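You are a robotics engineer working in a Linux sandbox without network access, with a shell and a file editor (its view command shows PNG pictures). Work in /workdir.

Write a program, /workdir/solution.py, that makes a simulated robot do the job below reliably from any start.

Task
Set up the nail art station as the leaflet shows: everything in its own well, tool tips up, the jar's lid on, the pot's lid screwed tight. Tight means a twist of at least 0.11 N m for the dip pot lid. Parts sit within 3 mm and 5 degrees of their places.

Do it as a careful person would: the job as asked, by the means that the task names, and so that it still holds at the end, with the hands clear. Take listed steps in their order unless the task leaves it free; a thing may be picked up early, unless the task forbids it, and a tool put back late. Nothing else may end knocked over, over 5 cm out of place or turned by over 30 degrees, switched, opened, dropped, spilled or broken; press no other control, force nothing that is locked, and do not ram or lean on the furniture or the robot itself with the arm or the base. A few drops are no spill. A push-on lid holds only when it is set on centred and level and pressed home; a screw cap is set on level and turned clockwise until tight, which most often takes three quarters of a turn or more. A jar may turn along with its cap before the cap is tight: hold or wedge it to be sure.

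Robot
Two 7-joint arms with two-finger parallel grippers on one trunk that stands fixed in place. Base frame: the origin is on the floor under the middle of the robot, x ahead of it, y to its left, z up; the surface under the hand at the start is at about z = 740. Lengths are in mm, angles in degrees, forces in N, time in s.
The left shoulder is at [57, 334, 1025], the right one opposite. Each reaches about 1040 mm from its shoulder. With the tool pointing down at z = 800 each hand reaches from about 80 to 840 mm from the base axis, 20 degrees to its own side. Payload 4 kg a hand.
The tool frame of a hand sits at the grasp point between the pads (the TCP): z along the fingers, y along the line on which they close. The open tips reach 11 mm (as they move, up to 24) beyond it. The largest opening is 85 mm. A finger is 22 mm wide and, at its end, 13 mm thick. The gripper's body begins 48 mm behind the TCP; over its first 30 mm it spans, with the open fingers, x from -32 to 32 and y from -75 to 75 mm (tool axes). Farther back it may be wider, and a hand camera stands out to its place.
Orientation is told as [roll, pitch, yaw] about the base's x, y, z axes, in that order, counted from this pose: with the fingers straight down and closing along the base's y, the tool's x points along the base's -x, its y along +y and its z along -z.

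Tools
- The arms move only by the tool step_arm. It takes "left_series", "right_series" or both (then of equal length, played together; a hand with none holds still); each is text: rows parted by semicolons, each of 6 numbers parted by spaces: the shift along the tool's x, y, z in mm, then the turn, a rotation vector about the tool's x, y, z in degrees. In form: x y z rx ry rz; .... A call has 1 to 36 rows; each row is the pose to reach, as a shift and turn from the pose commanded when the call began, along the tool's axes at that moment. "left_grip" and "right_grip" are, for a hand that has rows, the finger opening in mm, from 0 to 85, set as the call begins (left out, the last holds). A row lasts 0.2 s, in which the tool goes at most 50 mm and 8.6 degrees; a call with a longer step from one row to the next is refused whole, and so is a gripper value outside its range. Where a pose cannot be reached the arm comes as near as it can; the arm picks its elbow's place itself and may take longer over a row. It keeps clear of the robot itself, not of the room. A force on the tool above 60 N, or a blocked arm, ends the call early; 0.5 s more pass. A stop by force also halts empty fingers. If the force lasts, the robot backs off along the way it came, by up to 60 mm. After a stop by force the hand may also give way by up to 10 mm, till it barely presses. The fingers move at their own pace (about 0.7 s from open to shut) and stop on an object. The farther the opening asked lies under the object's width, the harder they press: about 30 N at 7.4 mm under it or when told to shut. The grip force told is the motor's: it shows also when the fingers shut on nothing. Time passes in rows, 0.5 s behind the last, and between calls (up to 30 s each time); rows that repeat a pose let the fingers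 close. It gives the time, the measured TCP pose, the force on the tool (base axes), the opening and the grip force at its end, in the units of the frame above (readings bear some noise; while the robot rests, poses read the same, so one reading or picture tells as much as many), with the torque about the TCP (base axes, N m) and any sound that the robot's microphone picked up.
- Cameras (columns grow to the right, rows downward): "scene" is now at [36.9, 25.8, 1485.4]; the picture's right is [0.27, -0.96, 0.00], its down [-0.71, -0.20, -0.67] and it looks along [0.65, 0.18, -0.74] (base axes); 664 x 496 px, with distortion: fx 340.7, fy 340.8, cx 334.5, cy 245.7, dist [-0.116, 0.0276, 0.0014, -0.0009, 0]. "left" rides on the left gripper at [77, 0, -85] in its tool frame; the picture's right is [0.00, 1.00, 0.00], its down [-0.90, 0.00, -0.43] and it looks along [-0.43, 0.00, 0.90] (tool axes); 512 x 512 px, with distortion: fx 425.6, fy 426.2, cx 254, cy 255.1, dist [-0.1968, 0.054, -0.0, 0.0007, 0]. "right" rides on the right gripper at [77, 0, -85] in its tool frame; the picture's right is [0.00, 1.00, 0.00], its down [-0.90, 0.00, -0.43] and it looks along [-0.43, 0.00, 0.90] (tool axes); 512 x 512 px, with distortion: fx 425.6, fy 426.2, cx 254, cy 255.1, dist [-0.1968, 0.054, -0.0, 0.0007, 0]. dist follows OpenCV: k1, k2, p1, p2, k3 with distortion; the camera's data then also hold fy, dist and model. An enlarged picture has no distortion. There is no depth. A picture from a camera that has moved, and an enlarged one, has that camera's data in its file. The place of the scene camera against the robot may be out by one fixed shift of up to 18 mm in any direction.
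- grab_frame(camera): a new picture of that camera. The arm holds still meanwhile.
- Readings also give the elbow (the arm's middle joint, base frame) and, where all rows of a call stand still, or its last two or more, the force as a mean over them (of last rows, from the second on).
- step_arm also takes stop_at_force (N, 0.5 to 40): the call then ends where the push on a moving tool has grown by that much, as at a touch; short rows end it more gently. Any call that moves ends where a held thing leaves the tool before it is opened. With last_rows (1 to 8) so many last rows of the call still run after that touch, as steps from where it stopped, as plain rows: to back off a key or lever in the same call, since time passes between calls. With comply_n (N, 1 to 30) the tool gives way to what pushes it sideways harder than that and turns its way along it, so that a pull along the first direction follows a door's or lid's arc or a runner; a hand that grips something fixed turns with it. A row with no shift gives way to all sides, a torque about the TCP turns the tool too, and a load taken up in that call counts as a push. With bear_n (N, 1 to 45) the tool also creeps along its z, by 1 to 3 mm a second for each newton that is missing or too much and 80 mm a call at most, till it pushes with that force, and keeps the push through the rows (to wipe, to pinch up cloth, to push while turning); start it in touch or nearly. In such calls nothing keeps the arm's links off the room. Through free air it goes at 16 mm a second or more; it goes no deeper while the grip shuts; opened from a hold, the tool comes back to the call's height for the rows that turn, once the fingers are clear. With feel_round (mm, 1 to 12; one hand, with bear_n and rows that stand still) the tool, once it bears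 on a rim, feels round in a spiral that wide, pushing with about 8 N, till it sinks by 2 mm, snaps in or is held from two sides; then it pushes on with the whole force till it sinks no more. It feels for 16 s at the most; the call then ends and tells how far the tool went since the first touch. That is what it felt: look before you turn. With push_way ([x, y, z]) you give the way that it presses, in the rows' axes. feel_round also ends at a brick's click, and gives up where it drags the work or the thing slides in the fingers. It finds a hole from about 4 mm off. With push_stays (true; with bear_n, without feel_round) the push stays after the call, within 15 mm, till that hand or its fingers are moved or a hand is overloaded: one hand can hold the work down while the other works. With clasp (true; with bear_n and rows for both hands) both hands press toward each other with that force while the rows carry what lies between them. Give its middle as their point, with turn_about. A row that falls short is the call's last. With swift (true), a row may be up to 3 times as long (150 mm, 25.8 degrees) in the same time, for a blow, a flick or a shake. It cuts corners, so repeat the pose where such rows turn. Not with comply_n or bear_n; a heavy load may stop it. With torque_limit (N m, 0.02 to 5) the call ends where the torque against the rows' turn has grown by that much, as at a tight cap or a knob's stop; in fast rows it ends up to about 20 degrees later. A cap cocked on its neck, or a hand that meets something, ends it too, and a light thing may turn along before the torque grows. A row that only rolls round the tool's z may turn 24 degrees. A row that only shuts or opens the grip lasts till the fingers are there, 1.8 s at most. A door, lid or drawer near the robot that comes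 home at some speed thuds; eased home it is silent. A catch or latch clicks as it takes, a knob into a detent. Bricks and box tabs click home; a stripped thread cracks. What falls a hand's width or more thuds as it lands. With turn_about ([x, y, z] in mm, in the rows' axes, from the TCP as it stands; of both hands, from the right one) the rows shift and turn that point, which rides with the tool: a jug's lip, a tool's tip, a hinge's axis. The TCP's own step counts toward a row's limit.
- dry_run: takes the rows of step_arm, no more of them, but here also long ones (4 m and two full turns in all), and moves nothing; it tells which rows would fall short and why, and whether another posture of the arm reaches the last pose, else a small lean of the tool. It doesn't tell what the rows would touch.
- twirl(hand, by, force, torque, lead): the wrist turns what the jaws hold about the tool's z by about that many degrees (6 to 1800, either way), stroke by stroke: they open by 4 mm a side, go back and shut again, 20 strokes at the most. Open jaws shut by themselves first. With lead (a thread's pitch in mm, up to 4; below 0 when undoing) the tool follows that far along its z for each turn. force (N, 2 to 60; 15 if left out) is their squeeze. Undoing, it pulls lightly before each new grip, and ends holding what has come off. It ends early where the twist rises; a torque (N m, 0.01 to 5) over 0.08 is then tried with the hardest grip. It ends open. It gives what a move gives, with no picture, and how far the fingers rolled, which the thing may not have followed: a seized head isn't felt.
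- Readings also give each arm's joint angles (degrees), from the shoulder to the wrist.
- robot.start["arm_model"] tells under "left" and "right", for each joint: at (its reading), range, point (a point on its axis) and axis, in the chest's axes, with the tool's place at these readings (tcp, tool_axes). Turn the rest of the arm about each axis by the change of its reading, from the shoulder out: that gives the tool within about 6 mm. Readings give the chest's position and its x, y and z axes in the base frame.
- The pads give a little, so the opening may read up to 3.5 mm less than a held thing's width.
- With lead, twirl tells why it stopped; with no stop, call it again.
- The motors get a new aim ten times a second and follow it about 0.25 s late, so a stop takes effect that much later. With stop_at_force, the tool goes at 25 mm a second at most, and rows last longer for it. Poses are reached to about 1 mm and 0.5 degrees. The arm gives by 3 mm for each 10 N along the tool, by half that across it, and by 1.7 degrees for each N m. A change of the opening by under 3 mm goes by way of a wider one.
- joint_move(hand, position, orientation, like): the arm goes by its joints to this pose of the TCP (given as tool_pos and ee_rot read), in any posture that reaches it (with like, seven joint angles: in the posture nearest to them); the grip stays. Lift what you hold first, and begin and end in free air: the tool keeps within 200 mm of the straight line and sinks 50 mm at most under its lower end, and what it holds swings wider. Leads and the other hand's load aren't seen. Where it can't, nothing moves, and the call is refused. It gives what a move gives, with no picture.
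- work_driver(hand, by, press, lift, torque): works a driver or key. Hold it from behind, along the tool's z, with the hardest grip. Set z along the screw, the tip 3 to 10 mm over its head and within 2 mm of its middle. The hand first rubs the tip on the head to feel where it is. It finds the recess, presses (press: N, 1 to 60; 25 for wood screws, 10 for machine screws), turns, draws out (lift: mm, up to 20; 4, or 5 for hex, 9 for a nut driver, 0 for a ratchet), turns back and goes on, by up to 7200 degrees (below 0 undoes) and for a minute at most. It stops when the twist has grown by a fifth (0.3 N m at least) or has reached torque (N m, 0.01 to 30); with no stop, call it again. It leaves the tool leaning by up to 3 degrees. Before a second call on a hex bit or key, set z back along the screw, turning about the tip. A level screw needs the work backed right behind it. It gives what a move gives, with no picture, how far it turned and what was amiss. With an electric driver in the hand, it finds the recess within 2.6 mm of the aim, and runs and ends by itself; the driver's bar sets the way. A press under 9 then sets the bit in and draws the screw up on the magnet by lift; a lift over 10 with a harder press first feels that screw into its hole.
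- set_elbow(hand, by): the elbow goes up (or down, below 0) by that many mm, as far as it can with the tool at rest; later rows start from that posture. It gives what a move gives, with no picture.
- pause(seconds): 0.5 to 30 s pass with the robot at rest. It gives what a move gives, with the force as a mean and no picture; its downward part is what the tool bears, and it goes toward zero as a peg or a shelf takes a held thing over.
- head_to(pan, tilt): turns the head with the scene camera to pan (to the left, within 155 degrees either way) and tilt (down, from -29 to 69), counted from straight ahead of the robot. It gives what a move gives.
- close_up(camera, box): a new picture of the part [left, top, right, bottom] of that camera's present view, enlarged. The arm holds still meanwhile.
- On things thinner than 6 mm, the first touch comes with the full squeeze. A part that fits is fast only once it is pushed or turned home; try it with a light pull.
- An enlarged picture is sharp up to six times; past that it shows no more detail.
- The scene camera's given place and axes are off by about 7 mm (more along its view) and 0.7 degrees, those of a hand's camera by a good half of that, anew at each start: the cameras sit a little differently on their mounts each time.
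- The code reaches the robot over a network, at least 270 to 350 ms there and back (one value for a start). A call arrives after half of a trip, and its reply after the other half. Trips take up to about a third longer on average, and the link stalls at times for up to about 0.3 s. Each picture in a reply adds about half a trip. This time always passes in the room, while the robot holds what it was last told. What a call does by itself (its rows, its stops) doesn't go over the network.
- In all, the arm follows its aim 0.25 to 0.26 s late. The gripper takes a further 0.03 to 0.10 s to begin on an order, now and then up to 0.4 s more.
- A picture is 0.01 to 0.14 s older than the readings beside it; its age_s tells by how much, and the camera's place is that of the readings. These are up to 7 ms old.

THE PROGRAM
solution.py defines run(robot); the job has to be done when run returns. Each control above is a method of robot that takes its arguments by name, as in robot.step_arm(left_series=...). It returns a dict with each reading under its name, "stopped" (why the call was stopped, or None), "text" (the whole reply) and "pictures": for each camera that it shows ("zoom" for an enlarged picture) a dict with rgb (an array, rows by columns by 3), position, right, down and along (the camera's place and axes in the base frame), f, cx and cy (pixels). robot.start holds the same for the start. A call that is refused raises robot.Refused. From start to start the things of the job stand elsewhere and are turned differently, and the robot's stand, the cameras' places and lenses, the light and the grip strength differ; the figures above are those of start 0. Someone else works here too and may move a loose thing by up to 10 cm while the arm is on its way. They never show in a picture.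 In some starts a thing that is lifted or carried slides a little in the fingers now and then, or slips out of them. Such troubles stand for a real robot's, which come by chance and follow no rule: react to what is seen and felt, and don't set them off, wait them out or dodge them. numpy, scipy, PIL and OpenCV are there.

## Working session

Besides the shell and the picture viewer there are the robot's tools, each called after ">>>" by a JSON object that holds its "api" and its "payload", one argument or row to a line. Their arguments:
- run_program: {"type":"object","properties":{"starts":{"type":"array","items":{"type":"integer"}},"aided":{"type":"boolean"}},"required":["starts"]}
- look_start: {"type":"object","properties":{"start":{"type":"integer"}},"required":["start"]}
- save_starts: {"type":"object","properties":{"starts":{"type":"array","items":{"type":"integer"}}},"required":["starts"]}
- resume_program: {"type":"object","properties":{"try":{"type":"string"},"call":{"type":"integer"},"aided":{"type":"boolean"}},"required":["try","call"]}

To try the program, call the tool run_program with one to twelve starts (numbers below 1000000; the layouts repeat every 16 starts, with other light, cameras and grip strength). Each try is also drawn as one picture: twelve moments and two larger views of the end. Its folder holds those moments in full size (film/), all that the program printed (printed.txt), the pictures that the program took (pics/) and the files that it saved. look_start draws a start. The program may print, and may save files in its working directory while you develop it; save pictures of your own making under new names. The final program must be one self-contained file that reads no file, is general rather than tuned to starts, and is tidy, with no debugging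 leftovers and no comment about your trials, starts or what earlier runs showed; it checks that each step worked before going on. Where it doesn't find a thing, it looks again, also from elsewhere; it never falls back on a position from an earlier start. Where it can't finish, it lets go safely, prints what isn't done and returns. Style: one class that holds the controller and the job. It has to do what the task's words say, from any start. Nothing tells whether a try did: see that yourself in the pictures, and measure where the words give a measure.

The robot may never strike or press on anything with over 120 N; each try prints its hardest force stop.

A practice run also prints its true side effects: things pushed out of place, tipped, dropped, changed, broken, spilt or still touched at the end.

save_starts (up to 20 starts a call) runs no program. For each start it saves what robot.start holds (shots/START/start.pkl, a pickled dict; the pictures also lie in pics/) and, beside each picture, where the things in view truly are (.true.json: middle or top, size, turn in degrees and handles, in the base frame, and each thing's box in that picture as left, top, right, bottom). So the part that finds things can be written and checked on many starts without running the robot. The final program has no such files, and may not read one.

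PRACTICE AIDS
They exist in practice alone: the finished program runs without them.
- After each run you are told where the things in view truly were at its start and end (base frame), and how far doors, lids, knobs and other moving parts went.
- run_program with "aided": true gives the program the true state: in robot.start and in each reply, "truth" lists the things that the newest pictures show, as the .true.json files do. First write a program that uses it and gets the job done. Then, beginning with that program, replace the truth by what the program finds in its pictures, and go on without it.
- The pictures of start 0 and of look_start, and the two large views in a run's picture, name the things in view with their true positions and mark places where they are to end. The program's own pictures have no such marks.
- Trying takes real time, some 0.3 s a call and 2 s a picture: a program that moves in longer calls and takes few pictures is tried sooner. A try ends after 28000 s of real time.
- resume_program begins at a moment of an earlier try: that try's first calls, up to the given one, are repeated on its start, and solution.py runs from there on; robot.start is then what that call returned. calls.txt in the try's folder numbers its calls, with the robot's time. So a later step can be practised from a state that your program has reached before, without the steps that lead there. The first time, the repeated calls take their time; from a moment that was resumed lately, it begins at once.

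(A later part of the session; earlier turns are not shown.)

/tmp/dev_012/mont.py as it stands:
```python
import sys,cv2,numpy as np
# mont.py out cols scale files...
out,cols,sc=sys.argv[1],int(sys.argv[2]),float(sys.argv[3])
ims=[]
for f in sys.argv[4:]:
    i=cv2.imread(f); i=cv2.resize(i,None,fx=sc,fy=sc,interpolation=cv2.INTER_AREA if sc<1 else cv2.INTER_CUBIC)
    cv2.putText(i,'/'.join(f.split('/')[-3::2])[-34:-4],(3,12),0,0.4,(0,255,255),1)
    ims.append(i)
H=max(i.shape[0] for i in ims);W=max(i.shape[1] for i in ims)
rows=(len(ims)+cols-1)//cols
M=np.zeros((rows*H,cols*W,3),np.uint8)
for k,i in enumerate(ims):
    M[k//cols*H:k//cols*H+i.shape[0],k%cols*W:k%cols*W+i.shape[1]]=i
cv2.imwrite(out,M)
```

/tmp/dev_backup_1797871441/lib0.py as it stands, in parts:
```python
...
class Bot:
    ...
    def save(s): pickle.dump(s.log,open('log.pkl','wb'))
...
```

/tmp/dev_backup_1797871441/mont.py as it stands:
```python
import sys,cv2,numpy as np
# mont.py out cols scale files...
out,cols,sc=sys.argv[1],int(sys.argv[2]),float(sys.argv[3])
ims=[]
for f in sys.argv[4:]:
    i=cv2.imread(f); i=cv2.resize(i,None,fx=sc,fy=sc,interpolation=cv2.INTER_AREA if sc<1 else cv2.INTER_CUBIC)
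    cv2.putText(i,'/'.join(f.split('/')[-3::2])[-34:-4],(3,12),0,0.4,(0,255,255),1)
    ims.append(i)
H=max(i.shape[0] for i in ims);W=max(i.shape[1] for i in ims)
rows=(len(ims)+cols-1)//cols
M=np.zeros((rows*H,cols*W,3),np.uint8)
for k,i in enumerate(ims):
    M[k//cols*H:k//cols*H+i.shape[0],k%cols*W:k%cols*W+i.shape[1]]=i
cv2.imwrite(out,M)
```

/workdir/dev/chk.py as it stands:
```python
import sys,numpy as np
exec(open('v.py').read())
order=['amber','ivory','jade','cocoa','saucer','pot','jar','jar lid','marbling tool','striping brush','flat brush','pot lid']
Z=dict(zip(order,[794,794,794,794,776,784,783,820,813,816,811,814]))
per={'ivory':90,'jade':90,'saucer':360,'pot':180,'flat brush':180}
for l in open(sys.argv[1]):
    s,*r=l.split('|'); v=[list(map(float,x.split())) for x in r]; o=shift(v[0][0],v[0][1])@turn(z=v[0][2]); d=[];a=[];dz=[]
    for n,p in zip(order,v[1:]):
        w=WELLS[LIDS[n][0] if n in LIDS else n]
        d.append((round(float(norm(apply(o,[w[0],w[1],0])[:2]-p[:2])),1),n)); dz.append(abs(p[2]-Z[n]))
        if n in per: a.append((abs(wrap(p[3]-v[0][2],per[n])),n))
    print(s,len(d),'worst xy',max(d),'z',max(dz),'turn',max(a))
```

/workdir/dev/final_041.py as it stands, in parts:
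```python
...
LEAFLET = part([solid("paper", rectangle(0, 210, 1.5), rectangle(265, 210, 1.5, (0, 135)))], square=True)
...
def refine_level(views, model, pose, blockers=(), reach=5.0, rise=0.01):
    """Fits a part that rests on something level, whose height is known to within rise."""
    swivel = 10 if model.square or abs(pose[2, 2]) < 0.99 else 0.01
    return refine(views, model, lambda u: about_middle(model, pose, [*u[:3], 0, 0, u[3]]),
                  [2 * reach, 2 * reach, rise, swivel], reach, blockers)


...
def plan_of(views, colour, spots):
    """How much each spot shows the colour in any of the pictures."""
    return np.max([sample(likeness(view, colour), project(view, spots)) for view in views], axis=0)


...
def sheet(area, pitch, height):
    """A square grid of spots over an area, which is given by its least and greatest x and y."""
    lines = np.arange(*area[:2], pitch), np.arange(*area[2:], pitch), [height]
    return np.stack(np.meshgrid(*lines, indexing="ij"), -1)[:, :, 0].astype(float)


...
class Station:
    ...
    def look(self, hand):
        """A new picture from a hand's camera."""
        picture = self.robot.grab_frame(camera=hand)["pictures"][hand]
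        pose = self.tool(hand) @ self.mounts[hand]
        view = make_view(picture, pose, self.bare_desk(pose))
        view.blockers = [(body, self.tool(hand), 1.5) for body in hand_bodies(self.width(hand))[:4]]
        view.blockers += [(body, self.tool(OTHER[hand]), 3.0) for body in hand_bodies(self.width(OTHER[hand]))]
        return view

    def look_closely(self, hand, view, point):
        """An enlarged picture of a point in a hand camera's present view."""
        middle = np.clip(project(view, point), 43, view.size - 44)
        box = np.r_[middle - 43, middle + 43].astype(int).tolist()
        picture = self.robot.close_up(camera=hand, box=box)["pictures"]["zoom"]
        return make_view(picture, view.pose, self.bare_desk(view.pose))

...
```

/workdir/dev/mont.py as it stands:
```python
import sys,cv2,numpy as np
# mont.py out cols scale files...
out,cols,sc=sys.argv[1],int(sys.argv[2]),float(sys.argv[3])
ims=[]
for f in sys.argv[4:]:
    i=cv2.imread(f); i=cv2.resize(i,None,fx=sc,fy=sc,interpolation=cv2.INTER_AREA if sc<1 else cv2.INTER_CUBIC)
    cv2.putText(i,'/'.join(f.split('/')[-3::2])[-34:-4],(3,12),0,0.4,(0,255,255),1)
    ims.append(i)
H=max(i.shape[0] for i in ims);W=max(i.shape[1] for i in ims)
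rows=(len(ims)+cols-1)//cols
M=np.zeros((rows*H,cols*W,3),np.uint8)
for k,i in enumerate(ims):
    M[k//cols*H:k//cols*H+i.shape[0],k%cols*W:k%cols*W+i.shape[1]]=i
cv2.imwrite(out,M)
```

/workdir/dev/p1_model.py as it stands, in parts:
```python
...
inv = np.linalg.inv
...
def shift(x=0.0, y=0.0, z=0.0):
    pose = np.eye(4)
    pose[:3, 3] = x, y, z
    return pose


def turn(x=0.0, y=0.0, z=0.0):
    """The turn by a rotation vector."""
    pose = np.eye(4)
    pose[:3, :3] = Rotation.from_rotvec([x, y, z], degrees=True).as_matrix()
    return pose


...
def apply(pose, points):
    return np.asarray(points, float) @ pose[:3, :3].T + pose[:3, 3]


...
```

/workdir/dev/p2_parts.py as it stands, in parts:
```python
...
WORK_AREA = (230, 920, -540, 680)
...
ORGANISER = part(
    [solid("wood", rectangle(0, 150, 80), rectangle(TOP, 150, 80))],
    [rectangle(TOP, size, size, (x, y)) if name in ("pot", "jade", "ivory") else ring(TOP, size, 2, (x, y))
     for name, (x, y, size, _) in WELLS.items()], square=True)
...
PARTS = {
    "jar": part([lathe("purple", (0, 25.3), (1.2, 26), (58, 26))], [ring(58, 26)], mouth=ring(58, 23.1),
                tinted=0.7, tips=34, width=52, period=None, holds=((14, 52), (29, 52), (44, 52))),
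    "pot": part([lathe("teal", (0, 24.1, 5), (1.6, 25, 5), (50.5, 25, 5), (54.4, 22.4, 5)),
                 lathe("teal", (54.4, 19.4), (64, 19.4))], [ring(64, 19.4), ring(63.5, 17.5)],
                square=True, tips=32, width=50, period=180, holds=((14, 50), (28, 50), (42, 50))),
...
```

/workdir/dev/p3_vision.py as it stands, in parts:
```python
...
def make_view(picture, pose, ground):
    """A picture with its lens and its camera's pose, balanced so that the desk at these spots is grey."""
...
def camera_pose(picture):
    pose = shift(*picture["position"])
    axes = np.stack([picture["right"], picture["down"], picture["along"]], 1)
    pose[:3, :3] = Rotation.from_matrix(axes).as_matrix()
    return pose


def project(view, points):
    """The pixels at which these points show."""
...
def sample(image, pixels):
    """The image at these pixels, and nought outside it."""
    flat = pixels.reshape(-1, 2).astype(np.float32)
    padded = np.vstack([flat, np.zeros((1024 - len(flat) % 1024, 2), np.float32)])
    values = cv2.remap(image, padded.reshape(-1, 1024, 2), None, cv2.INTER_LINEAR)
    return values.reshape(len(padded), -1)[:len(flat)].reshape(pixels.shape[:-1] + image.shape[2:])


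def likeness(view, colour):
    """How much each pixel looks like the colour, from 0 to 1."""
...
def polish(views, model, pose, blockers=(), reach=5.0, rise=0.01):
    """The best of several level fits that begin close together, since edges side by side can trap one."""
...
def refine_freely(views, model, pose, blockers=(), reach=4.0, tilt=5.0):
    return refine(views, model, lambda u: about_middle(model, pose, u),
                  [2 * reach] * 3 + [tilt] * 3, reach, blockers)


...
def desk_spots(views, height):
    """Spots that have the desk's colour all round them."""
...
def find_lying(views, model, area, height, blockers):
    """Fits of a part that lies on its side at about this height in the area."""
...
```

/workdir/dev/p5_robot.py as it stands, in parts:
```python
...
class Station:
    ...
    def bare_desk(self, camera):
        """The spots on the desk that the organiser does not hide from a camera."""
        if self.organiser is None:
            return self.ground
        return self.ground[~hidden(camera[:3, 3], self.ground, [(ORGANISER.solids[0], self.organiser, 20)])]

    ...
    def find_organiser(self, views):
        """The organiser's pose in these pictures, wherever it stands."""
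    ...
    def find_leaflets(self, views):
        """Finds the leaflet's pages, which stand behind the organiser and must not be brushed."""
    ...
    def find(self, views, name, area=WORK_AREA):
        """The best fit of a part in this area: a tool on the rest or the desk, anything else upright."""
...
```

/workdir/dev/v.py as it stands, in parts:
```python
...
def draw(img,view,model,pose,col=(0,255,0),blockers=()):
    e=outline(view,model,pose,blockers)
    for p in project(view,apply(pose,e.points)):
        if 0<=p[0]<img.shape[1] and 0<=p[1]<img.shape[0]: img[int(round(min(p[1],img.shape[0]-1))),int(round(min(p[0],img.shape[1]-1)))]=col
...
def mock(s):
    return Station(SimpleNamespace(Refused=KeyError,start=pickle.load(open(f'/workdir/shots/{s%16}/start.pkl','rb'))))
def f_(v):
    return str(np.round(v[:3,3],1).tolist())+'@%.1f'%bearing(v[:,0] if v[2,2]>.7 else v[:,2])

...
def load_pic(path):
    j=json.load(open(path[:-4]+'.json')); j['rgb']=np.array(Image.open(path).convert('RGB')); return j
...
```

```bash
cd /workdir/dev; cat > e042.txt <<'E'
115|394 -4 -95|363 116 794 -1|359 64 794 174|354 11 794 175|350 -41 794 -134|345 -108 776 -95|444 102 784 85|438 25 783 -171|438 25 820 -133|436 -48 813 -125|432 -87 816 -125|429 -128 811 -96|444 102 814 84
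116|443 171 -91|403 290 794 -19|403 236 794 -92|400 184 794 177|400 131 794 -170|400 64 776 -92|485 280 784 -90|483 202 783 152|483 202 820 58|487 130 813 -90|486 90 816 -106|484 50 811 -91|485 280 814 25
117|382 -7 -82|323 103 794 44|331 51 794 8|339 0 794 -172|345 -52 794 150|357 -118 776 -82|406 108 784 -81|418 30 783 20|417 30 820 46|432 -40 813 -112|437 -79 816 -97|443 -119 811 -81|406 108 814 -40
118|498 90 -90|457 208 794 40|457 155 794 1|457 103 794 2|456 50 794 -83|459 -17 776 -90|538 200 784 -90|539 121 783 102|538 121 820 21|543 50 813 -90|543 10 816 -120|543 -30 811 -89|538 200 814 23
119|439 12 -92|402 132 794 -164|400 78 794 177|398 26 794 178|396 -26 794 38|395 -95 776 -92|483 120 784 -93|481 42 783 104|480 42 820 -115|482 -30 813 -93|481 -70 816 -108|479 -110 811 -92|483 120 814 96
121|427 93 -98|401 217 794 -83|395 163 794 172|387 111 794 82|380 60 794 -55|373 -8 776 -97|481 197 784 80|472 120 783 91|472 119 820 -44|466 48 813 -97|461 8 816 -111|456 -31 811 -97|481 197 814 67
122|501 65 -89|457 181 794 96|457 129 794 -179|460 77 794 -89|460 25 794 -44|464 -44 776 -89|538 175 784 91|541 98 783 -145|540 98 820 -148|547 26 813 -88|548 -14 816 -104|549 -54 811 -88|538 175 814 -5
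123|488 -45 -91|448 73 794 -144|446 20 794 -91|447 -31 794 -91|445 -83 794 -91|446 -153 776 -91|531 64 784 -92|528 -14 783 128|527 -14 820 156|532 -87 813 -121|531 -126 816 -106|530 -166 811 -91|531 64 814 164
124|522 96 -84|467 208 794 50|474 155 794 -173|479 104 794 96|485 52 794 -143|493 -15 776 -84|550 210 784 96|559 132 783 -46|559 133 820 -113|571 61 813 -114|575 22 816 -99|580 -18 811 -84|550 210 814 -21
125|536 -87 -92|498 31 794 76|497 -21 794 178|495 -74 794 -1|492 -125 794 72|493 -193 776 -92|580 21 784 -92|577 -57 783 57|577 -57 820 81|580 -129 813 -91|578 -169 816 -105|577 -208 811 -92|580 21 814 -99
126|598 140 -90|557 258 794 91|556 204 794 -90|557 152 794 -180|555 100 794 -105|558 33 776 -90|639 249 784 89|639 171 783 142|640 171 820 118|643 100 813 -60|643 60 816 -76|643 20 811 -90|639 249 814 -11
136|517 100 0|399 58 794 178|453 59 794 -1|505 58 794 178|556 59 794 137|624 60 776 0|406 139 784 0|485 140 783 -64|486 139 820 -18|557 144 813 -15|597 145 816 -15|637 146 811 -1|406 139 814 -17
E
python3 chk.py e042.txt
cd ../runs/042_start115; awk '{print $1,$2,$4}' calls.txt | sed -n 255,420p | grep -v step_arm | tr '\n' ';' | sed 's/grab_frame/g/g; s/close_up/z/g'; echo; ls pics | grep png | awk -F_ '$1>290' | tr '\n' ' ' | sed 's/.png//g'
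```

```text
115 12 worst xy (1.5, 'cocoa') z 0.0 turn (1.0, 'ivory')
116 12 worst xy (2.2, 'flat brush') z 0.0 turn (2.0, 'jade')
117 12 worst xy (1.8, 'amber') z 0.0 turn (1.0, 'pot')
118 12 worst xy (1.4, 'jar lid') z 0.0 turn (2.0, 'jade')
119 12 worst xy (1.3, 'saucer') z 0.0 turn (1.0, 'pot')
121 12 worst xy (1.9, 'amber') z 0.0 turn (2.0, 'pot')
122 12 worst xy (1.6, 'pot lid') z 0.0 turn (1.0, 'flat brush')
123 12 worst xy (2.0, 'jar lid') z 0.0 turn (1.0, 'pot')
124 12 worst xy (1.7, 'amber') z 0.0 turn (1.0, 'ivory')
125 12 worst xy (1.5, 'amber') z 0.0 turn (1.0, 'jade')
126 12 worst xy (2.1, 'jar lid') z 0.0 turn (1.0, 'pot')
136 12 worst xy (1.9, 'jar lid') z 0.0 turn (2.0, 'jade')
255 671.3 g;257 679.1 g;259 684.4 g;261 719.2 head_to;262 719.6 z;263 720.3 z;264 721.0 z;266 743.0 g;268 750.8 g;270 755.9 g;272 790.6 g;274 798.3 g;276 803.6 g;278 839.3 g;280 847.1 g;282 852.1 g;284 886.7 g;286 894.4 g;288 899.7 g;290 934.7 head_to;291 935.1 z;292 935.7 z;293 936.4 z;296 960.1 g;298 967.9 g;300 973.0 g;302 1008.5 g;304 1016.3 g;306 1021.4 g;310 1033.9 g;312 1041.7 g;314 1047.0 g;317 1086.4 g;319 1094.2 g;321 1099.3 g;323 1134.2 head_to;324 1134.7 z;325 1135.3 z;326 1136.0 z;328 1156.0 g;330 1163.7 g;332 1168.8 g;336 1208.7 g;338 1213.9 g;340 1217.8 g;342 1252.0 g;344 1257.4 g;346 1261.1 g;348 1271.9 g;350 1279.7 g;352 1284.8 g;354 1319.8 head_to;355 1320.3 z;356 1321.0 z;357 1321.6 z;360 1344.2 g;362 1351.9 g;364 1357.0 g;366 1383.7 g;369 1389.7 g;372 1395.0 g;375 1403.4 g;387 1431.5 g;397 1448.7 g;398 1449.6 z;401 1459.0 g;404 1464.2 g;408 1470.0 g;411 1478.4 g;
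292_left 295_right 297_right 299_right 303_zoom 304_zoom 305_zoom 307_right 309_right 311_right 314_right 317_right 319_right 321_right 324_right 326_right 328_right 331_right 333_right 336_zoom 337_zoom 338_zoom 342_right 344_right 346_right 348_right 351_right 353_right 357_left 359_left 361_left 365_right 367_right 369_right 372_zoom 373_zoom 374_zoom 377_left 379_left 381_left 385_right 387_right 390_right 392_right 394_right 396_right 398_right 400_right 403_right 406_zoom 407_zoom 408_zoom 411_left 413_left 416_left 418_left 421_left 424_left 427_left 440_right 450_right 451_zoom 454_left 457_left 461_left 464_left 478_right 486_right 489_left 493_left 495_left 498_left 512_right 528_right 530_right 532_right 534_right 536_right 
```

```bash
cd /workdir/dev; P=../runs/042_start115/pics; ls $P | grep png | awk -F_ '$1>255 && $1<296' | tr '\n' ' '; python3 mont.py /tmp/a.png 4 0.8 $P/292_left.png $P/295_right.png $P/297_right.png $P/299_right.png $P/303_zoom.png $P/411_left.png $P/413_left.png $P/418_left.png
```

```text
256_right.png 264_right.png 266_right.png 269_right.png 271_right.png 275_right.png 284_right.png 287_zoom.png 288_zoom.png 289_zoom.png 292_left.png 295_right.png 
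```

View /tmp/a.png

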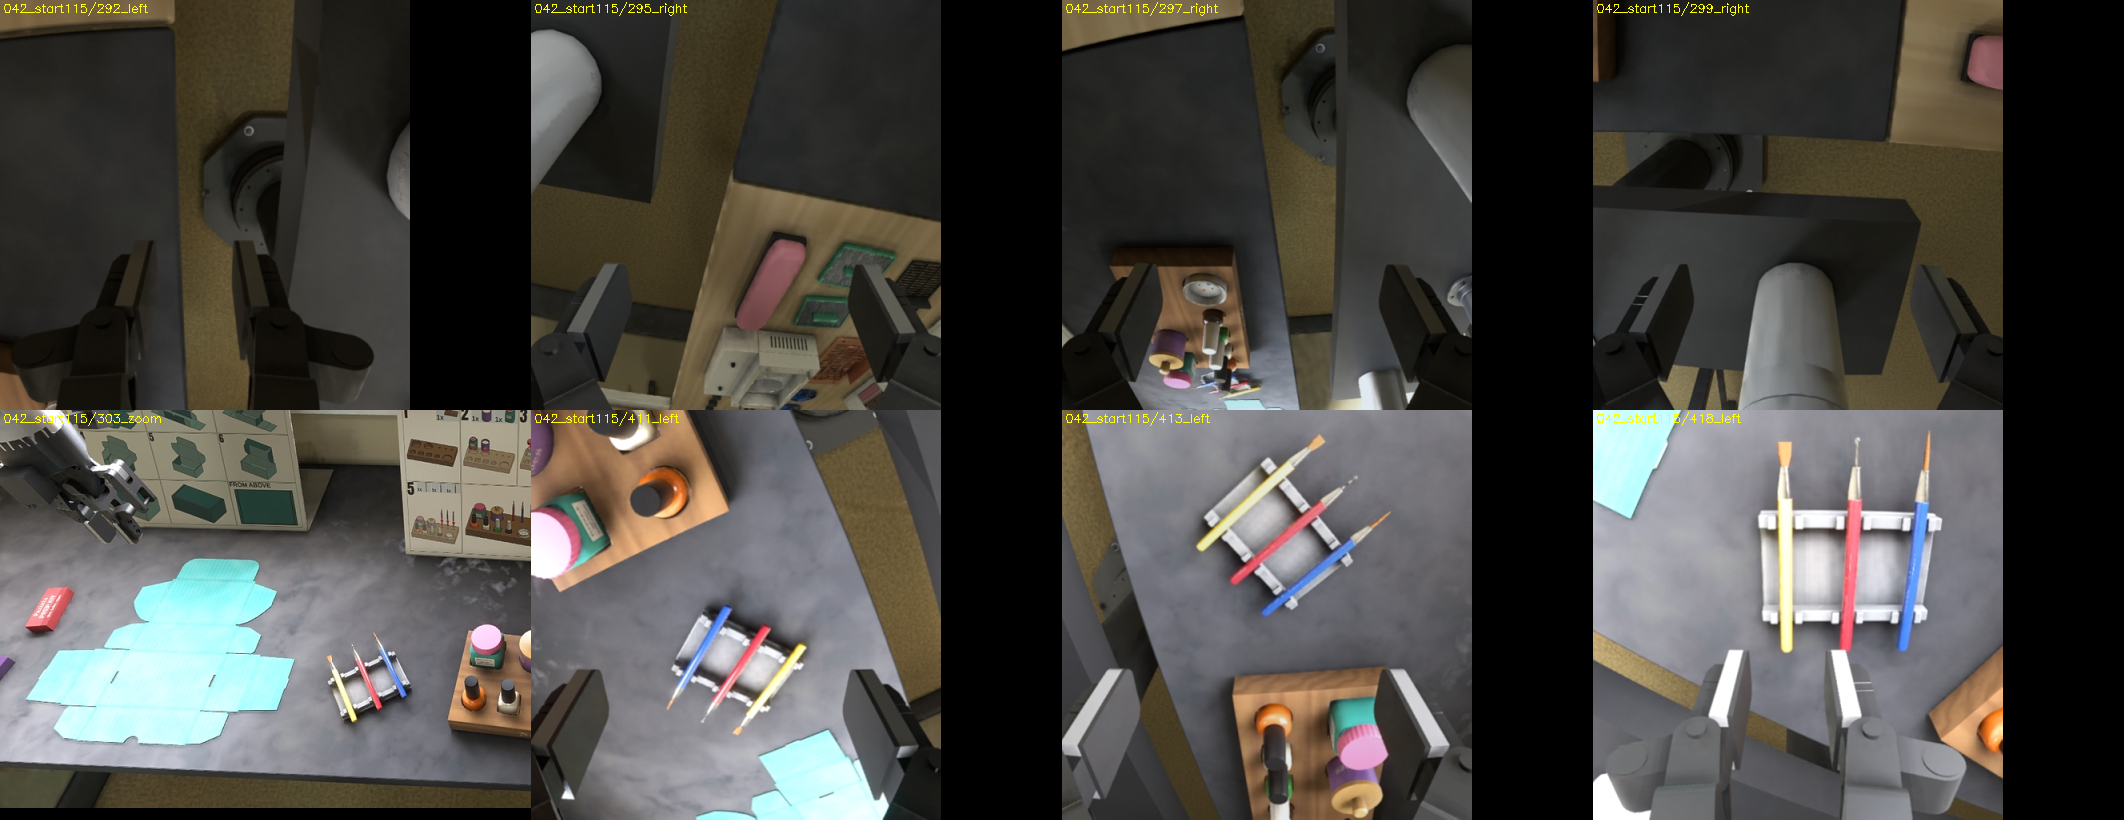

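```bash
cd /workdir/dev; sed -n 400,450p p3_vision.py; grep -n "flat brush" p2_parts.py; grep -n "def tool\|def brush" -A12 p2_parts.py | head -30; cat > t54.py <<'E'
exec(open('v.py').read())
R='/workdir/runs/042_start115/pics/'
zs=sorted(glob.glob(R+'*_zoom.png')); print([z[-12:-9] for z in zs])
st=mock(115); org=shift(394,-4,740)@turn(z=-95)
def views_of(k):
    out=[]
    for p in zs[k:k+3]:
        j=load_pic(p); pose=st.scene_error@camera_pose(j); out.append(make_view(j,pose,st.bare_desk(pose)))
    return out
v=views_of(0); seen=st.organiser=st.find_organiser(v); st.ground=desk_spots(v,740); st.desk=740
fit=refine_freely(v,ORGANISER,seen,tilt=0.3); st.organiser=org; st.scene_error=org@inv(fit.pose)
v=views_of(3); st.find_leaflets(v)
true=shift(382,329,758)@turn(z=-58+90)@turn(y=90)@shift(z=-PARTS['flat brush'].height/2)
m=PARTS['flat brush']
for k in (3,[i for i,z in enumerate(zs) if '287_' in z][0],[i for i,z in enumerate(zs) if '303_' in z][0]):
    v=views_of(k); t=time.time()
    print(zs[k][-12:],[(f_(f.pose),round(f.score,2),round(f.support,2)) for f in find_lying(v,m,WORK_AREA,754,[])],time.time()-t)
    f=st.find(v,'flat brush'); print(' found',f_(f.pose),f.score,f.support)
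    f=polish(v,m,true); print(' true',f_(f.pose),f.score,f.support)
    px=project(v[0],apply(f.pose,[[0,0,z] for z in (10,30,50,70,90)])); print(np.round(sample(v[0].hsv,px),2).tolist(),np.round(sample(likeness(v[0],'yellow'),px),2),sample(v[0].level,px))
E
python3 t54.py
```

```text
def find_upright(views, model, area, height, blockers):
    """Fits of a part that stands at this height in the area."""
    attitudes = [turn(z=yaw) for yaw in ((0, 30, 60) if model.square else (0,))]
    spots = sheet(area, 3.5, height).reshape(-1, 3)
    return [refine_level(views, model, pose, blockers)
            for view in views for pose in search(view, model, attitudes, spots, blockers)]


def find_lying(views, model, area, height, blockers):
    """Fits of a part that lies on its side at about this height in the area."""
    box = np.array([-1, 1, 0, 0]) * model.solids[0].middle[2] + np.array([0, 0, -1, 1]) * girth(model) / 2
    spots = sheet(area, 2.0, height + girth(model) / 2)
    poses = stencil(views, model.solids[0].colour, spots, box, box + [-10, 10, -7, 7], keep=4)
    return [refine_level(views, model, lying(model, pose @ shift(z=-girth(model) / 2) @ turn(z=yaw)),
                         blockers, reach=6.0) for pose in poses for yaw in (0, 180)]


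def patches(views, model, area, floor, blockers):
    """Up to three clouds of spots at which the pictures agree on a patch of a part's colour and size."""
    spots = np.vstack([sheet(area, 4, floor + height).reshape(-1, 3) for height in range(4, 112, 4)])
    merits = []
    for view in views:
        like, size = likeness(view, model.solids[0].colour), girth(model) * pixels_per_mm(view, spots.mean(0))
        patch = cv2.GaussianBlur(like, (0, 0), size / 5) - cv2.GaussianBlur(like, (0, 0), 0.8 * size)
        merits.append(sample(patch, project(view, spots)))
    likely = np.sort(merits, axis=0)[-2] > 0.06
    spots, merits = spots[likely], np.array(merits)[:, likely]
    shown = np.array([in_picture(view, project(view, spots))
                      & ~hidden(view.pose[:3, 3], spots, [*view.blockers, *blockers]) for view in views])
    merit = (np.sqrt(merits.clip(0)) * shown).sum(0) / (shown.sum(0) + 0.5) * (shown.sum(0) > 1)
    clouds = []
    while len(clouds) < 3 and merit.max(initial=0) > 0.15:
        apart = norm(spots - spots[merit.argmax()], axis=1)
        near = apart < model.solids[0].reach
        clouds.append(spots[np.argsort(-merit * near)[:min((merit * near > 0.6 * merit.max()).sum(), 900)]])
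        merit[near] = 0
    return clouds


def all_attitudes(model):
    """Attitudes spread over all the ways that a part may point, with its main body's middle at the origin."""
    middle = model.solids[0].middle
    pitch = np.clip(600 / (model.height - middle[2]), 8, 15)
    return [turn(z=azimuth) @ turn(y=tilt) @ turn(z=spin) @ shift(*-middle)
            for tilt in np.linspace(0, 180, 2 * round(90 / pitch) + 1)
            for azimuth in np.linspace(0, 360, int(360 / pitch * np.sin(np.radians(tilt))) + 1, endpoint=False)
            for spin in ((30, 60, 90) if model.square else (90,))]


10:    "amber": (-118.0, -41.5, 18.7, 18), "flat brush": (119.6, 45.2, 4.9, 27.5),
62:    "flat brush": tool("yellow", 131, 180),
70:TOOLS = ("flat brush", "striping brush", "marbling tool")
36:def tool(colour, length, period=None):
37-    head = [lathe("steel", (100, 3.9), (105, 3.8), (118, 2.3)), lathe(None, (118, 1.5), (length, 1))]
38-    return part([lathe(colour, (0, 2.8), (2, 3.9), (100, 3.9)), *head],
39-                tips=77, width=8, period=period, holds=((48, 8), (12, 8), (30, 8), (66, 8), (88, 8)))
40-
41-
42-# tips: how far above its underside a part is gripped, and width: how wide it is there.
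43-# holds: such heights and widths for a grip from the side or from below; the first is its waist.
44-# period: the turn after which it looks the same in the leaflet (None: any turn).
45-PARTS = {
46-    "jar": part([lathe("purple", (0, 25.3), (1.2, 26), (58, 26))], [ring(58, 26)], mouth=ring(58, 23.1),
47-                tinted=0.7, tips=34, width=52, period=None, holds=((14, 52), (29, 52), (44, 52))),
48-    "pot": part([lathe("teal", (0, 24.1, 5), (1.6, 25, 5), (50.5, 25, 5), (54.4, 22.4, 5)),
['006', '007', '008', '044', '045', '046', '287', '288', '289', '303', '304', '305', '336', '337', '338', '372', '373', '374', '406', '407', '408', '451']
044_zoom.png [('[231.1, -48.5, 758.0]@89.8', np.float64(0.31), np.float64(0.44)), ('[231.2, 50.6, 758.0]@-90.0', np.float64(0.33), np.float64(0.44)), ('[230.9, -88.8, 758.0]@89.8', np.float64(0.32), np.float64(0.34)), ('[231.1, 6.7, 758.0]@-90.1', np.float64(0.36), np.float64(0.38)), ('[230.8, -131.7, 758.0]@89.7', np.float64(0.35), np.float64(0.35)), ('[231.1, -28.9, 758.0]@-90.2', np.float64(0.36), np.float64(0.36)), ('[230.4, -207.2, 758.0]@89.7', np.float64(0.36), np.float64(0.44)), ('[230.8, -105.8, 758.0]@-90.2', np.float64(0.34), np.float64(0.42))] 2.3489224910736084
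 found [230.4, -211.2, 758.0]@89.7 0.36979253039129784 0.44585911759636665
 true [329.3, 295.3, 758.0]@32.2 0.7199763647509229 0.8666725770603416
[[60.0, 0.33000001311302185, 255.0], [59.91999816894531, 0.23999999463558197, 254.99000549316406], [59.61000061035156, 0.18000000715255737, 254.97000122070312], [59.849998474121094, 0.11999999731779099, 254.75], [60.02000045776367, 0.07999999821186066, 254.88999938964844]] [1.   0.99 0.27 0.36 0.57] [130. 130. 130. 130. 130.]
287_zoom.png [('[231.1, -48.5, 758.0]@89.8', np.float64(0.34), np.float64(0.45)), ('[231.2, 50.8, 758.0]@-90.0', np.float64(0.36), np.float64(0.44)), ('[230.8, -97.0, 758.0]@89.7', np.float64(0.34), np.float64(0.34)), ('[231.1, 6.2, 758.0]@-90.1', np.float64(0.38), np.float64(0.38)), ('[230.6, -138.5, 758.0]@89.6', np.float64(0.35), np.float64(0.33)), ('[231.0, -39.4, 758.0]@-90.1', np.float64(0.37), np.float64(0.37)), ('[327.4, 294.1, 758.0]@32.2', np.float64(0.73), np.float64(0.83)), ('[412.5, 347.6, 758.0]@-147.9', np.float64(0.58), np.float64(0.78))] 2.3234429359436035
 found [329.4, 295.4, 758.0]@32.2 0.7172202225227504 0.8636599343808149
 true [329.3, 295.3, 758.0]@32.2 0.7177501767137859 0.8641539613860227
[[59.9900016784668, 0.33000001311302185, 255.0], [59.95000076293945, 0.23999999463558197, 254.99000549316406], [59.65999984741211, 0.18000000715255737, 254.9499969482422], [60.02000045776367, 0.11999999731779099, 254.75999450683594], [59.790000915527344, 0.07999999821186066, 255.0]] [1.   0.98 0.27 0.38 0.58] [130. 130. 130. 130. 130.]
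303_zoom.png [('[231.0, -48.6, 758.0]@89.8', np.float64(0.34), np.float64(0.44)), ('[231.2, 50.1, 758.0]@-90.1', np.float64(0.34), np.float64(0.42)), ('[230.9, -88.6, 758.0]@89.7', np.float64(0.32), np.float64(0.32)), ('[231.1, 11.9, 758.0]@-90.1', np.float64(0.37), np.float64(0.37)), ('[230.5, -127.2, 758.0]@89.6', np.float64(0.37), np.float64(0.38)), ('[231.0, -29.0, 758.0]@-90.1', np.float64(0.37), np.float64(0.37)), ('[230.6, -169.6, 758.0]@89.7', np.float64(0.33), np.float64(0.35)), ('[230.9, -67.2, 758.0]@-90.1', np.float64(0.35), np.float64(0.38))] 2.5540473461151123
 found [230.6, -126.9, 758.0]@89.6 0.38159533559839043 0.39167781241998
 true [329.3, 295.3, 758.0]@32.2 0.7152758783018535 0.8649299455741924
[[59.9900016784668, 0.33000001311302185, 255.0], [59.86000061035156, 0.23000000417232513, 254.99000549316406], [59.709999084472656, 0.17000000178813934, 254.83999633789062], [59.93000030517578, 0.11999999731779099, 254.99000549316406], [59.599998474121094, 0.07999999821186066, 255.0]] [1.   0.9  0.26 0.4  0.58] [130. 130. 130. 130. 130.]
```

```bash
cd /workdir/dev; sed -i "s/v=views_of(3); st.find_leaflets/v=views_of(3 if len(zs)==6 and int(zs[5].split('\/')[-1][:3])<70 else 0); st.find_leaflets/" t55.py; (timeout 2400 python3 t55.py 0 > /tmp/r0.txt 2>&1 &) ; (timeout 2400 python3 t55.py 1 > /tmp/r1.txt 2>&1 &); sleep 5; for i in $(seq 112); do pgrep -f t55.py >/dev/null || break; sleep 5; done; cat /tmp/r0.txt /tmp/r1.txt | grep -c same;  cat /tmp/r0.txt /tmp/r1.txt | grep -v same | cut -c1-190; pgrep -f t55.py
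```

```text
21
020/94 7 0 [(866, 65)] 0.79/3 0.74/0 0.75/1 => 7 0 [(866, 65), (936, 850)] 0.79/3 0.74/0 0.75/1
020/98 10 0 [(842, 66), (887, 689)] 0.87/1 0.65/3 0.72/1 => 10 0 [(842, 66), (887, 746)] 0.87/1 0.65/3 0.72/1
036/416 6 1 [(848, -14), (883, 740)] 0.58/3 0.59/2 0.67/2 => 6 1 [(848, -14), (882, 896)] 0.58/3 0.59/2 0.67/2
036/489 3 0 [(762, 135)] 0.69/5 0.79/4 0.78/4 => 3 0 [(995, -365), (762, 135), (915, 858)] 0.69/5 0.79/4 0.78/4
036/512 16 1 [(847, -15), (879, 800)] 0.79/2 0.77/2 0.77/2 => 16 1 [(847, -15), (878, 900)] 0.79/2 0.77/2 0.77/2
037/470 2 0 [(816, 87)] 0.79/0 0.74/0 0.81/1 => 2 0 [(816, 87), (835, 780)] 0.79/0 0.74/0 0.81/1
041/106 2 0 [(783, 127), (840, 693)] 0.68/4 0.80/3 0.79/3 => 2 0 [(783, 127), (839, 731)] 0.68/4 0.80/3 0.79/3
041/108 9 0 [(801, 134)] 0.74/2 0.73/2 0.76/3 => 9 0 [(801, 134), (967, 864)] 0.74/2 0.73/2 0.76/3
041/110 8 0 [(867, 66)] 0.63/4 0.64/1 0.64/1 => 8 0 [(867, 66), (937, 852)] 0.63/4 0.64/1 0.64/1
041/112 18 0 [(845, -15)] 0.84/2 0.77/2 0.76/2 => 18 0 [(845, -15), (873, 894)] 0.84/2 0.77/2 0.76/2
041/114 11 0 [(842, 67), (888, 692)] 0.90/1 0.74/2 0.77/3 => 11 0 [(842, 67), (888, 732)] 0.90/1 0.74/2 0.77/3
042/115 22 0 [(943, -336), (735, 696)] 0.37/514 0.74/2 0.73/3 => 22 0 [(942, -270)] 0.72/2 0.74/2 0.73/3
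042/117 15 0 [(949, 371)] 0.40/210 0.84/2 0.87/2 => 15 0 [(949, 371), (740, 752)] 0.87/3 0.84/2 0.87/2
042/119 5 0 [(734, -2)] 0.83/1 0.81/0 0.82/1 => 5 0 [(734, -2), (990, 484)] 0.83/1 0.81/0 0.82/1
020/101 9 0 [(947, 342)] 0.78/2 0.74/1 0.75/1 => 9 0 [(947, 342), (741, 895)] 0.78/2 0.74/1 0.75/1
020/104 2 0 [(825, 23), (833, 691)] 0.93/1 0.92/2 0.91/1 => 2 0 [(825, 23), (833, 749)] 0.93/1 0.92/2 0.91/1
020/97 13 0 [(757, 147), (785, 834)] 0.93/2 0.85/3 0.81/2 => 13 0 [(757, 147)] 0.93/2 0.85/3 0.81/2
020/99 18 0 [(673, 72), (735, 696)] 0.89/1 0.70/2 0.75/1 => 18 0 [(673, 72), (735, 697)] 0.89/1 0.70/2 0.75/1
036/409 13 0 [(760, 135), (905, 856)] 0.92/4 0.92/4 0.92/4 => 13 0 [(994, -361), (760, 135), (911, 855)] 0.92/4 0.92/4 0.92/4
036/438 21 0 [(819, 88)] 0.41/329 0.69/0 0.68/1 => 21 0 [(819, 88), (841, 801)] 0.41/329 0.69/0 0.68/1
036/496 4 0 [(846, -15), (875, 799)] 0.89/2 0.86/2 0.84/2 => 4 0 [(846, -15), (873, 899)] 0.89/2 0.86/2 0.84/2
036/598 6 0 [(817, 87), (837, 741)] 0.63/1 0.66/0 0.67/1 => 6 0 [(817, 87), (837, 786)] 0.63/1 0.66/0 0.67/1
037/446 9 0 [(878, 218)] 0.87/3 0.74/4 0.75/4 => 9 0 [(878, 218), (936, 852)] 0.87/3 0.74/4 0.75/4
037/582 11 0 [(818, 87)] 0.89/3 0.56/100 0.78/1 => 11 0 [(818, 87), (839, 798)] 0.89/3 0.56/100 0.78/1
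041/105 10 1 [(761, 135)] 0.78/5 0.76/2 0.77/2 => 10 1 [(993, -362), (761, 135), (914, 857)] 0.78/5 0.76/2 0.77/2
041/111 17 0 [(823, -2), (838, 701)] 0.65/4 0.71/3 0.74/1 => 17 0 [(823, -2), (838, 847)] 0.65/4 0.71/3 0.74/1
041/113 7 0 [(757, 148)] 0.88/1 0.83/2 0.82/1 => 7 0 [(996, -308), (786, 752)] 0.88/1 0.83/2 0.82/1
041/120 16 0 [(826, 24), (840, 693)] 0.75/2 0.74/2 0.75/2 => 16 0 [(826, 24), (840, 750)] 0.75/2 0.74/2 0.75/2
042/118 26 0 [(816, 87), (835, 798)] 0.78/3 0.56/100 0.69/1 => 26 0 [(816, 87)] 0.78/3 0.56/100 0.69/1
042/121 9 0 [(760, 135), (912, 858)] 0.92/5 0.88/4 0.88/4 => 9 0 [(993, -360), (760, 135), (915, 858)] 0.92/5 0.88/4 0.88/4
10422
10424
10426
10427
```

```bash
cd /workdir/dev; pkill -f t55.py; cat /tmp/r0.txt /tmp/r1.txt | sed 's/ => .*//' | awk '{split($1,a,"/"); $2="";$3=""; print a[2]%16, $0}' | sed 's/\] .*/]/' | sort -n | awk '{l=$1; $1=""; o[l]=o[l] $0} END{for(k=0;k<16;k++) print k, o[k]}' | sed 's/0[0-9][0-9]\///g; s/, /,/g' | cut -c1-200; cat > t56.py <<'E'
exec(open('v.py').read())
OLD={}; exec(open('final_041.py').read(),OLD)
ims=[]
for s,org,lf in ((115,shift(394,-4,740)@turn(z=-95),shift(673,72,740)@turn(z=-92)),(117,shift(382,-7,740)@turn(z=-82),shift(660,-100,740)@turn(z=-81))):
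    zs=sorted(glob.glob(f'/workdir/runs/042_start{s}/pics/*_zoom.png')); st=mock(s)
    def views_of(k):
        out=[]
        for p in zs[k:k+3]:
            j=load_pic(p); pose=st.scene_error@camera_pose(j); out.append(make_view(j,pose,st.bare_desk(pose)))
        return out
    v=views_of(0); seen=st.organiser=st.find_organiser(v); st.ground=desk_spots(v,740); st.desk=740
    fit=refine_freely(v,ORGANISER,seen,tilt=0.3); st.organiser=org; st.scene_error=org@inv(fit.pose); v=views_of(3)
    area=(apply(org,ORGANISER.corners)[:,0].max(),1000,-540,900); sp=sheet(area,4,740)
    ps=OLD['stencil'](v,'paper',sp,(-210,210,0,36),(-240,240,-24,36),keep=4,yaws=range(-120,-59,3))
    print(s,[(f_(p),f_(f.pose),round(float(f.score),2),round(float(f.support),2)) for p in ps for f in [refine_level(v,LEAFLET,p,reach=12)]])
    f=refine_level(v,LEAFLET,lf,reach=12); print('  true',f_(f.pose),f.score,f.support)
    a=v[1].rgb.astype(np.uint8).copy(); draw(a,v[1],LEAFLET,f.pose)
    b=(plan_of(v,'paper',sp)[::-1,::-1]*255).astype(np.uint8); b=cv2.resize(np.dstack([b]*3),(900,a.shape[0]))
    ims.append(np.hstack([a,b]))
Image.fromarray(cv2.resize(np.vstack(ims),None,fx=.7,fy=.7)).save('/tmp/a.png')
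E
python3 t56.py
```

```text
0  96 [(847,-15)] 416 [(848,-14),(883,740)] 432 [(848,-15)] 496 [(846,-15),(875,799)] 512 [(847,-15),(879,800)] 112 [(845,-15)]
1  97 [(757,147),(785,834)] 561 [(756,147)] 113 [(757,148)]
2  98 [(842,66),(887,689)] 114 [(842,67),(888,692)]
3  99 [(673,72),(735,696)] 115 [(943,-336),(735,696)]
4  100 [(772,173)] 420 [(772,172)] 484 [(771,172)] 116 [(772,173)]
5  101 [(947,342)] 117 [(949,371)]
6  102 [(818,87)] 438 [(819,88)] 598 [(817,87),(837,741)] 470 [(816,87)] 582 [(818,87)] 118 [(816,87),(835,798)]
7  199 [(735,-2)] 199 [(735,-2)] 103 [(736,-2)] 119 [(734,-2)]
8  104 [(825,23),(833,691)] 488 [(825,23),(834,750)] 120 [(826,24),(840,693)]
9  409 [(760,135),(905,856)] 489 [(762,135)] 105 [(761,135)] 121 [(760,135),(912,858)]
10  106 [(783,127),(840,693)] 122 [(791,89),(838,749)]
11  91 [(835,653)] 555 [(749,-70),(836,652)] 491 [(750,-71),(835,652)] 107 [(752,-155),(836,654)] 123 [(748,-70),(833,662)]
12  108 [(801,134)]
13  93 [(830,-136),(888,654)] 589 [(831,-137),(887,659)] 109 [(832,-138),(889,654)] 125 [(885,650)]
14  94 [(866,65)] 446 [(878,218)] 110 [(867,66)]
15  95 [(822,-2)] 111 [(823,-2),(838,701)]
115 [('[938.8, -336.0, 740.0]@-90.0', '[943.5, -336.2, 740.0]@-88.8', 0.52, 0.56), ('[730.8, 688.0, 740.0]@-90.0', '[734.8, 695.9, 740.0]@-90.1', 0.49, 0.67), ('[934.8, -144.0, 740.0]@-90.0', '[940.1, -143.5, 740.0]@-89.2', 0.39, 0.41), ('[934.8, 312.0, 740.0]@-93.0', '[941.4, 311.9, 740.0]@-90.3', 0.35, 0.4)]
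  true [672.7, 71.7, 740.0]@-92.1 0.5186328524002284 0.8831917691822361
117 [('[946.1, 368.0, 740.0]@-90.0', '[948.7, 370.6, 740.0]@-90.2', 0.86, 0.92), ('[926.1, -152.0, 740.0]@-81.0', '[931.0, -148.5, 740.0]@-82.4', 0.29, 0.31), ('[854.1, 708.0, 740.0]@-87.0', '[857.6, 714.5, 740.0]@-87.9', 0.25, 0.27), ('[950.1, 536.0, 740.0]@-93.0', '[949.3, 536.4, 740.0]@-90.2', 0.61, 0.71)]
  true [663.3, -100.7, 740.0]@-81.7 0.21812633189907854 0.8903865364068143
```

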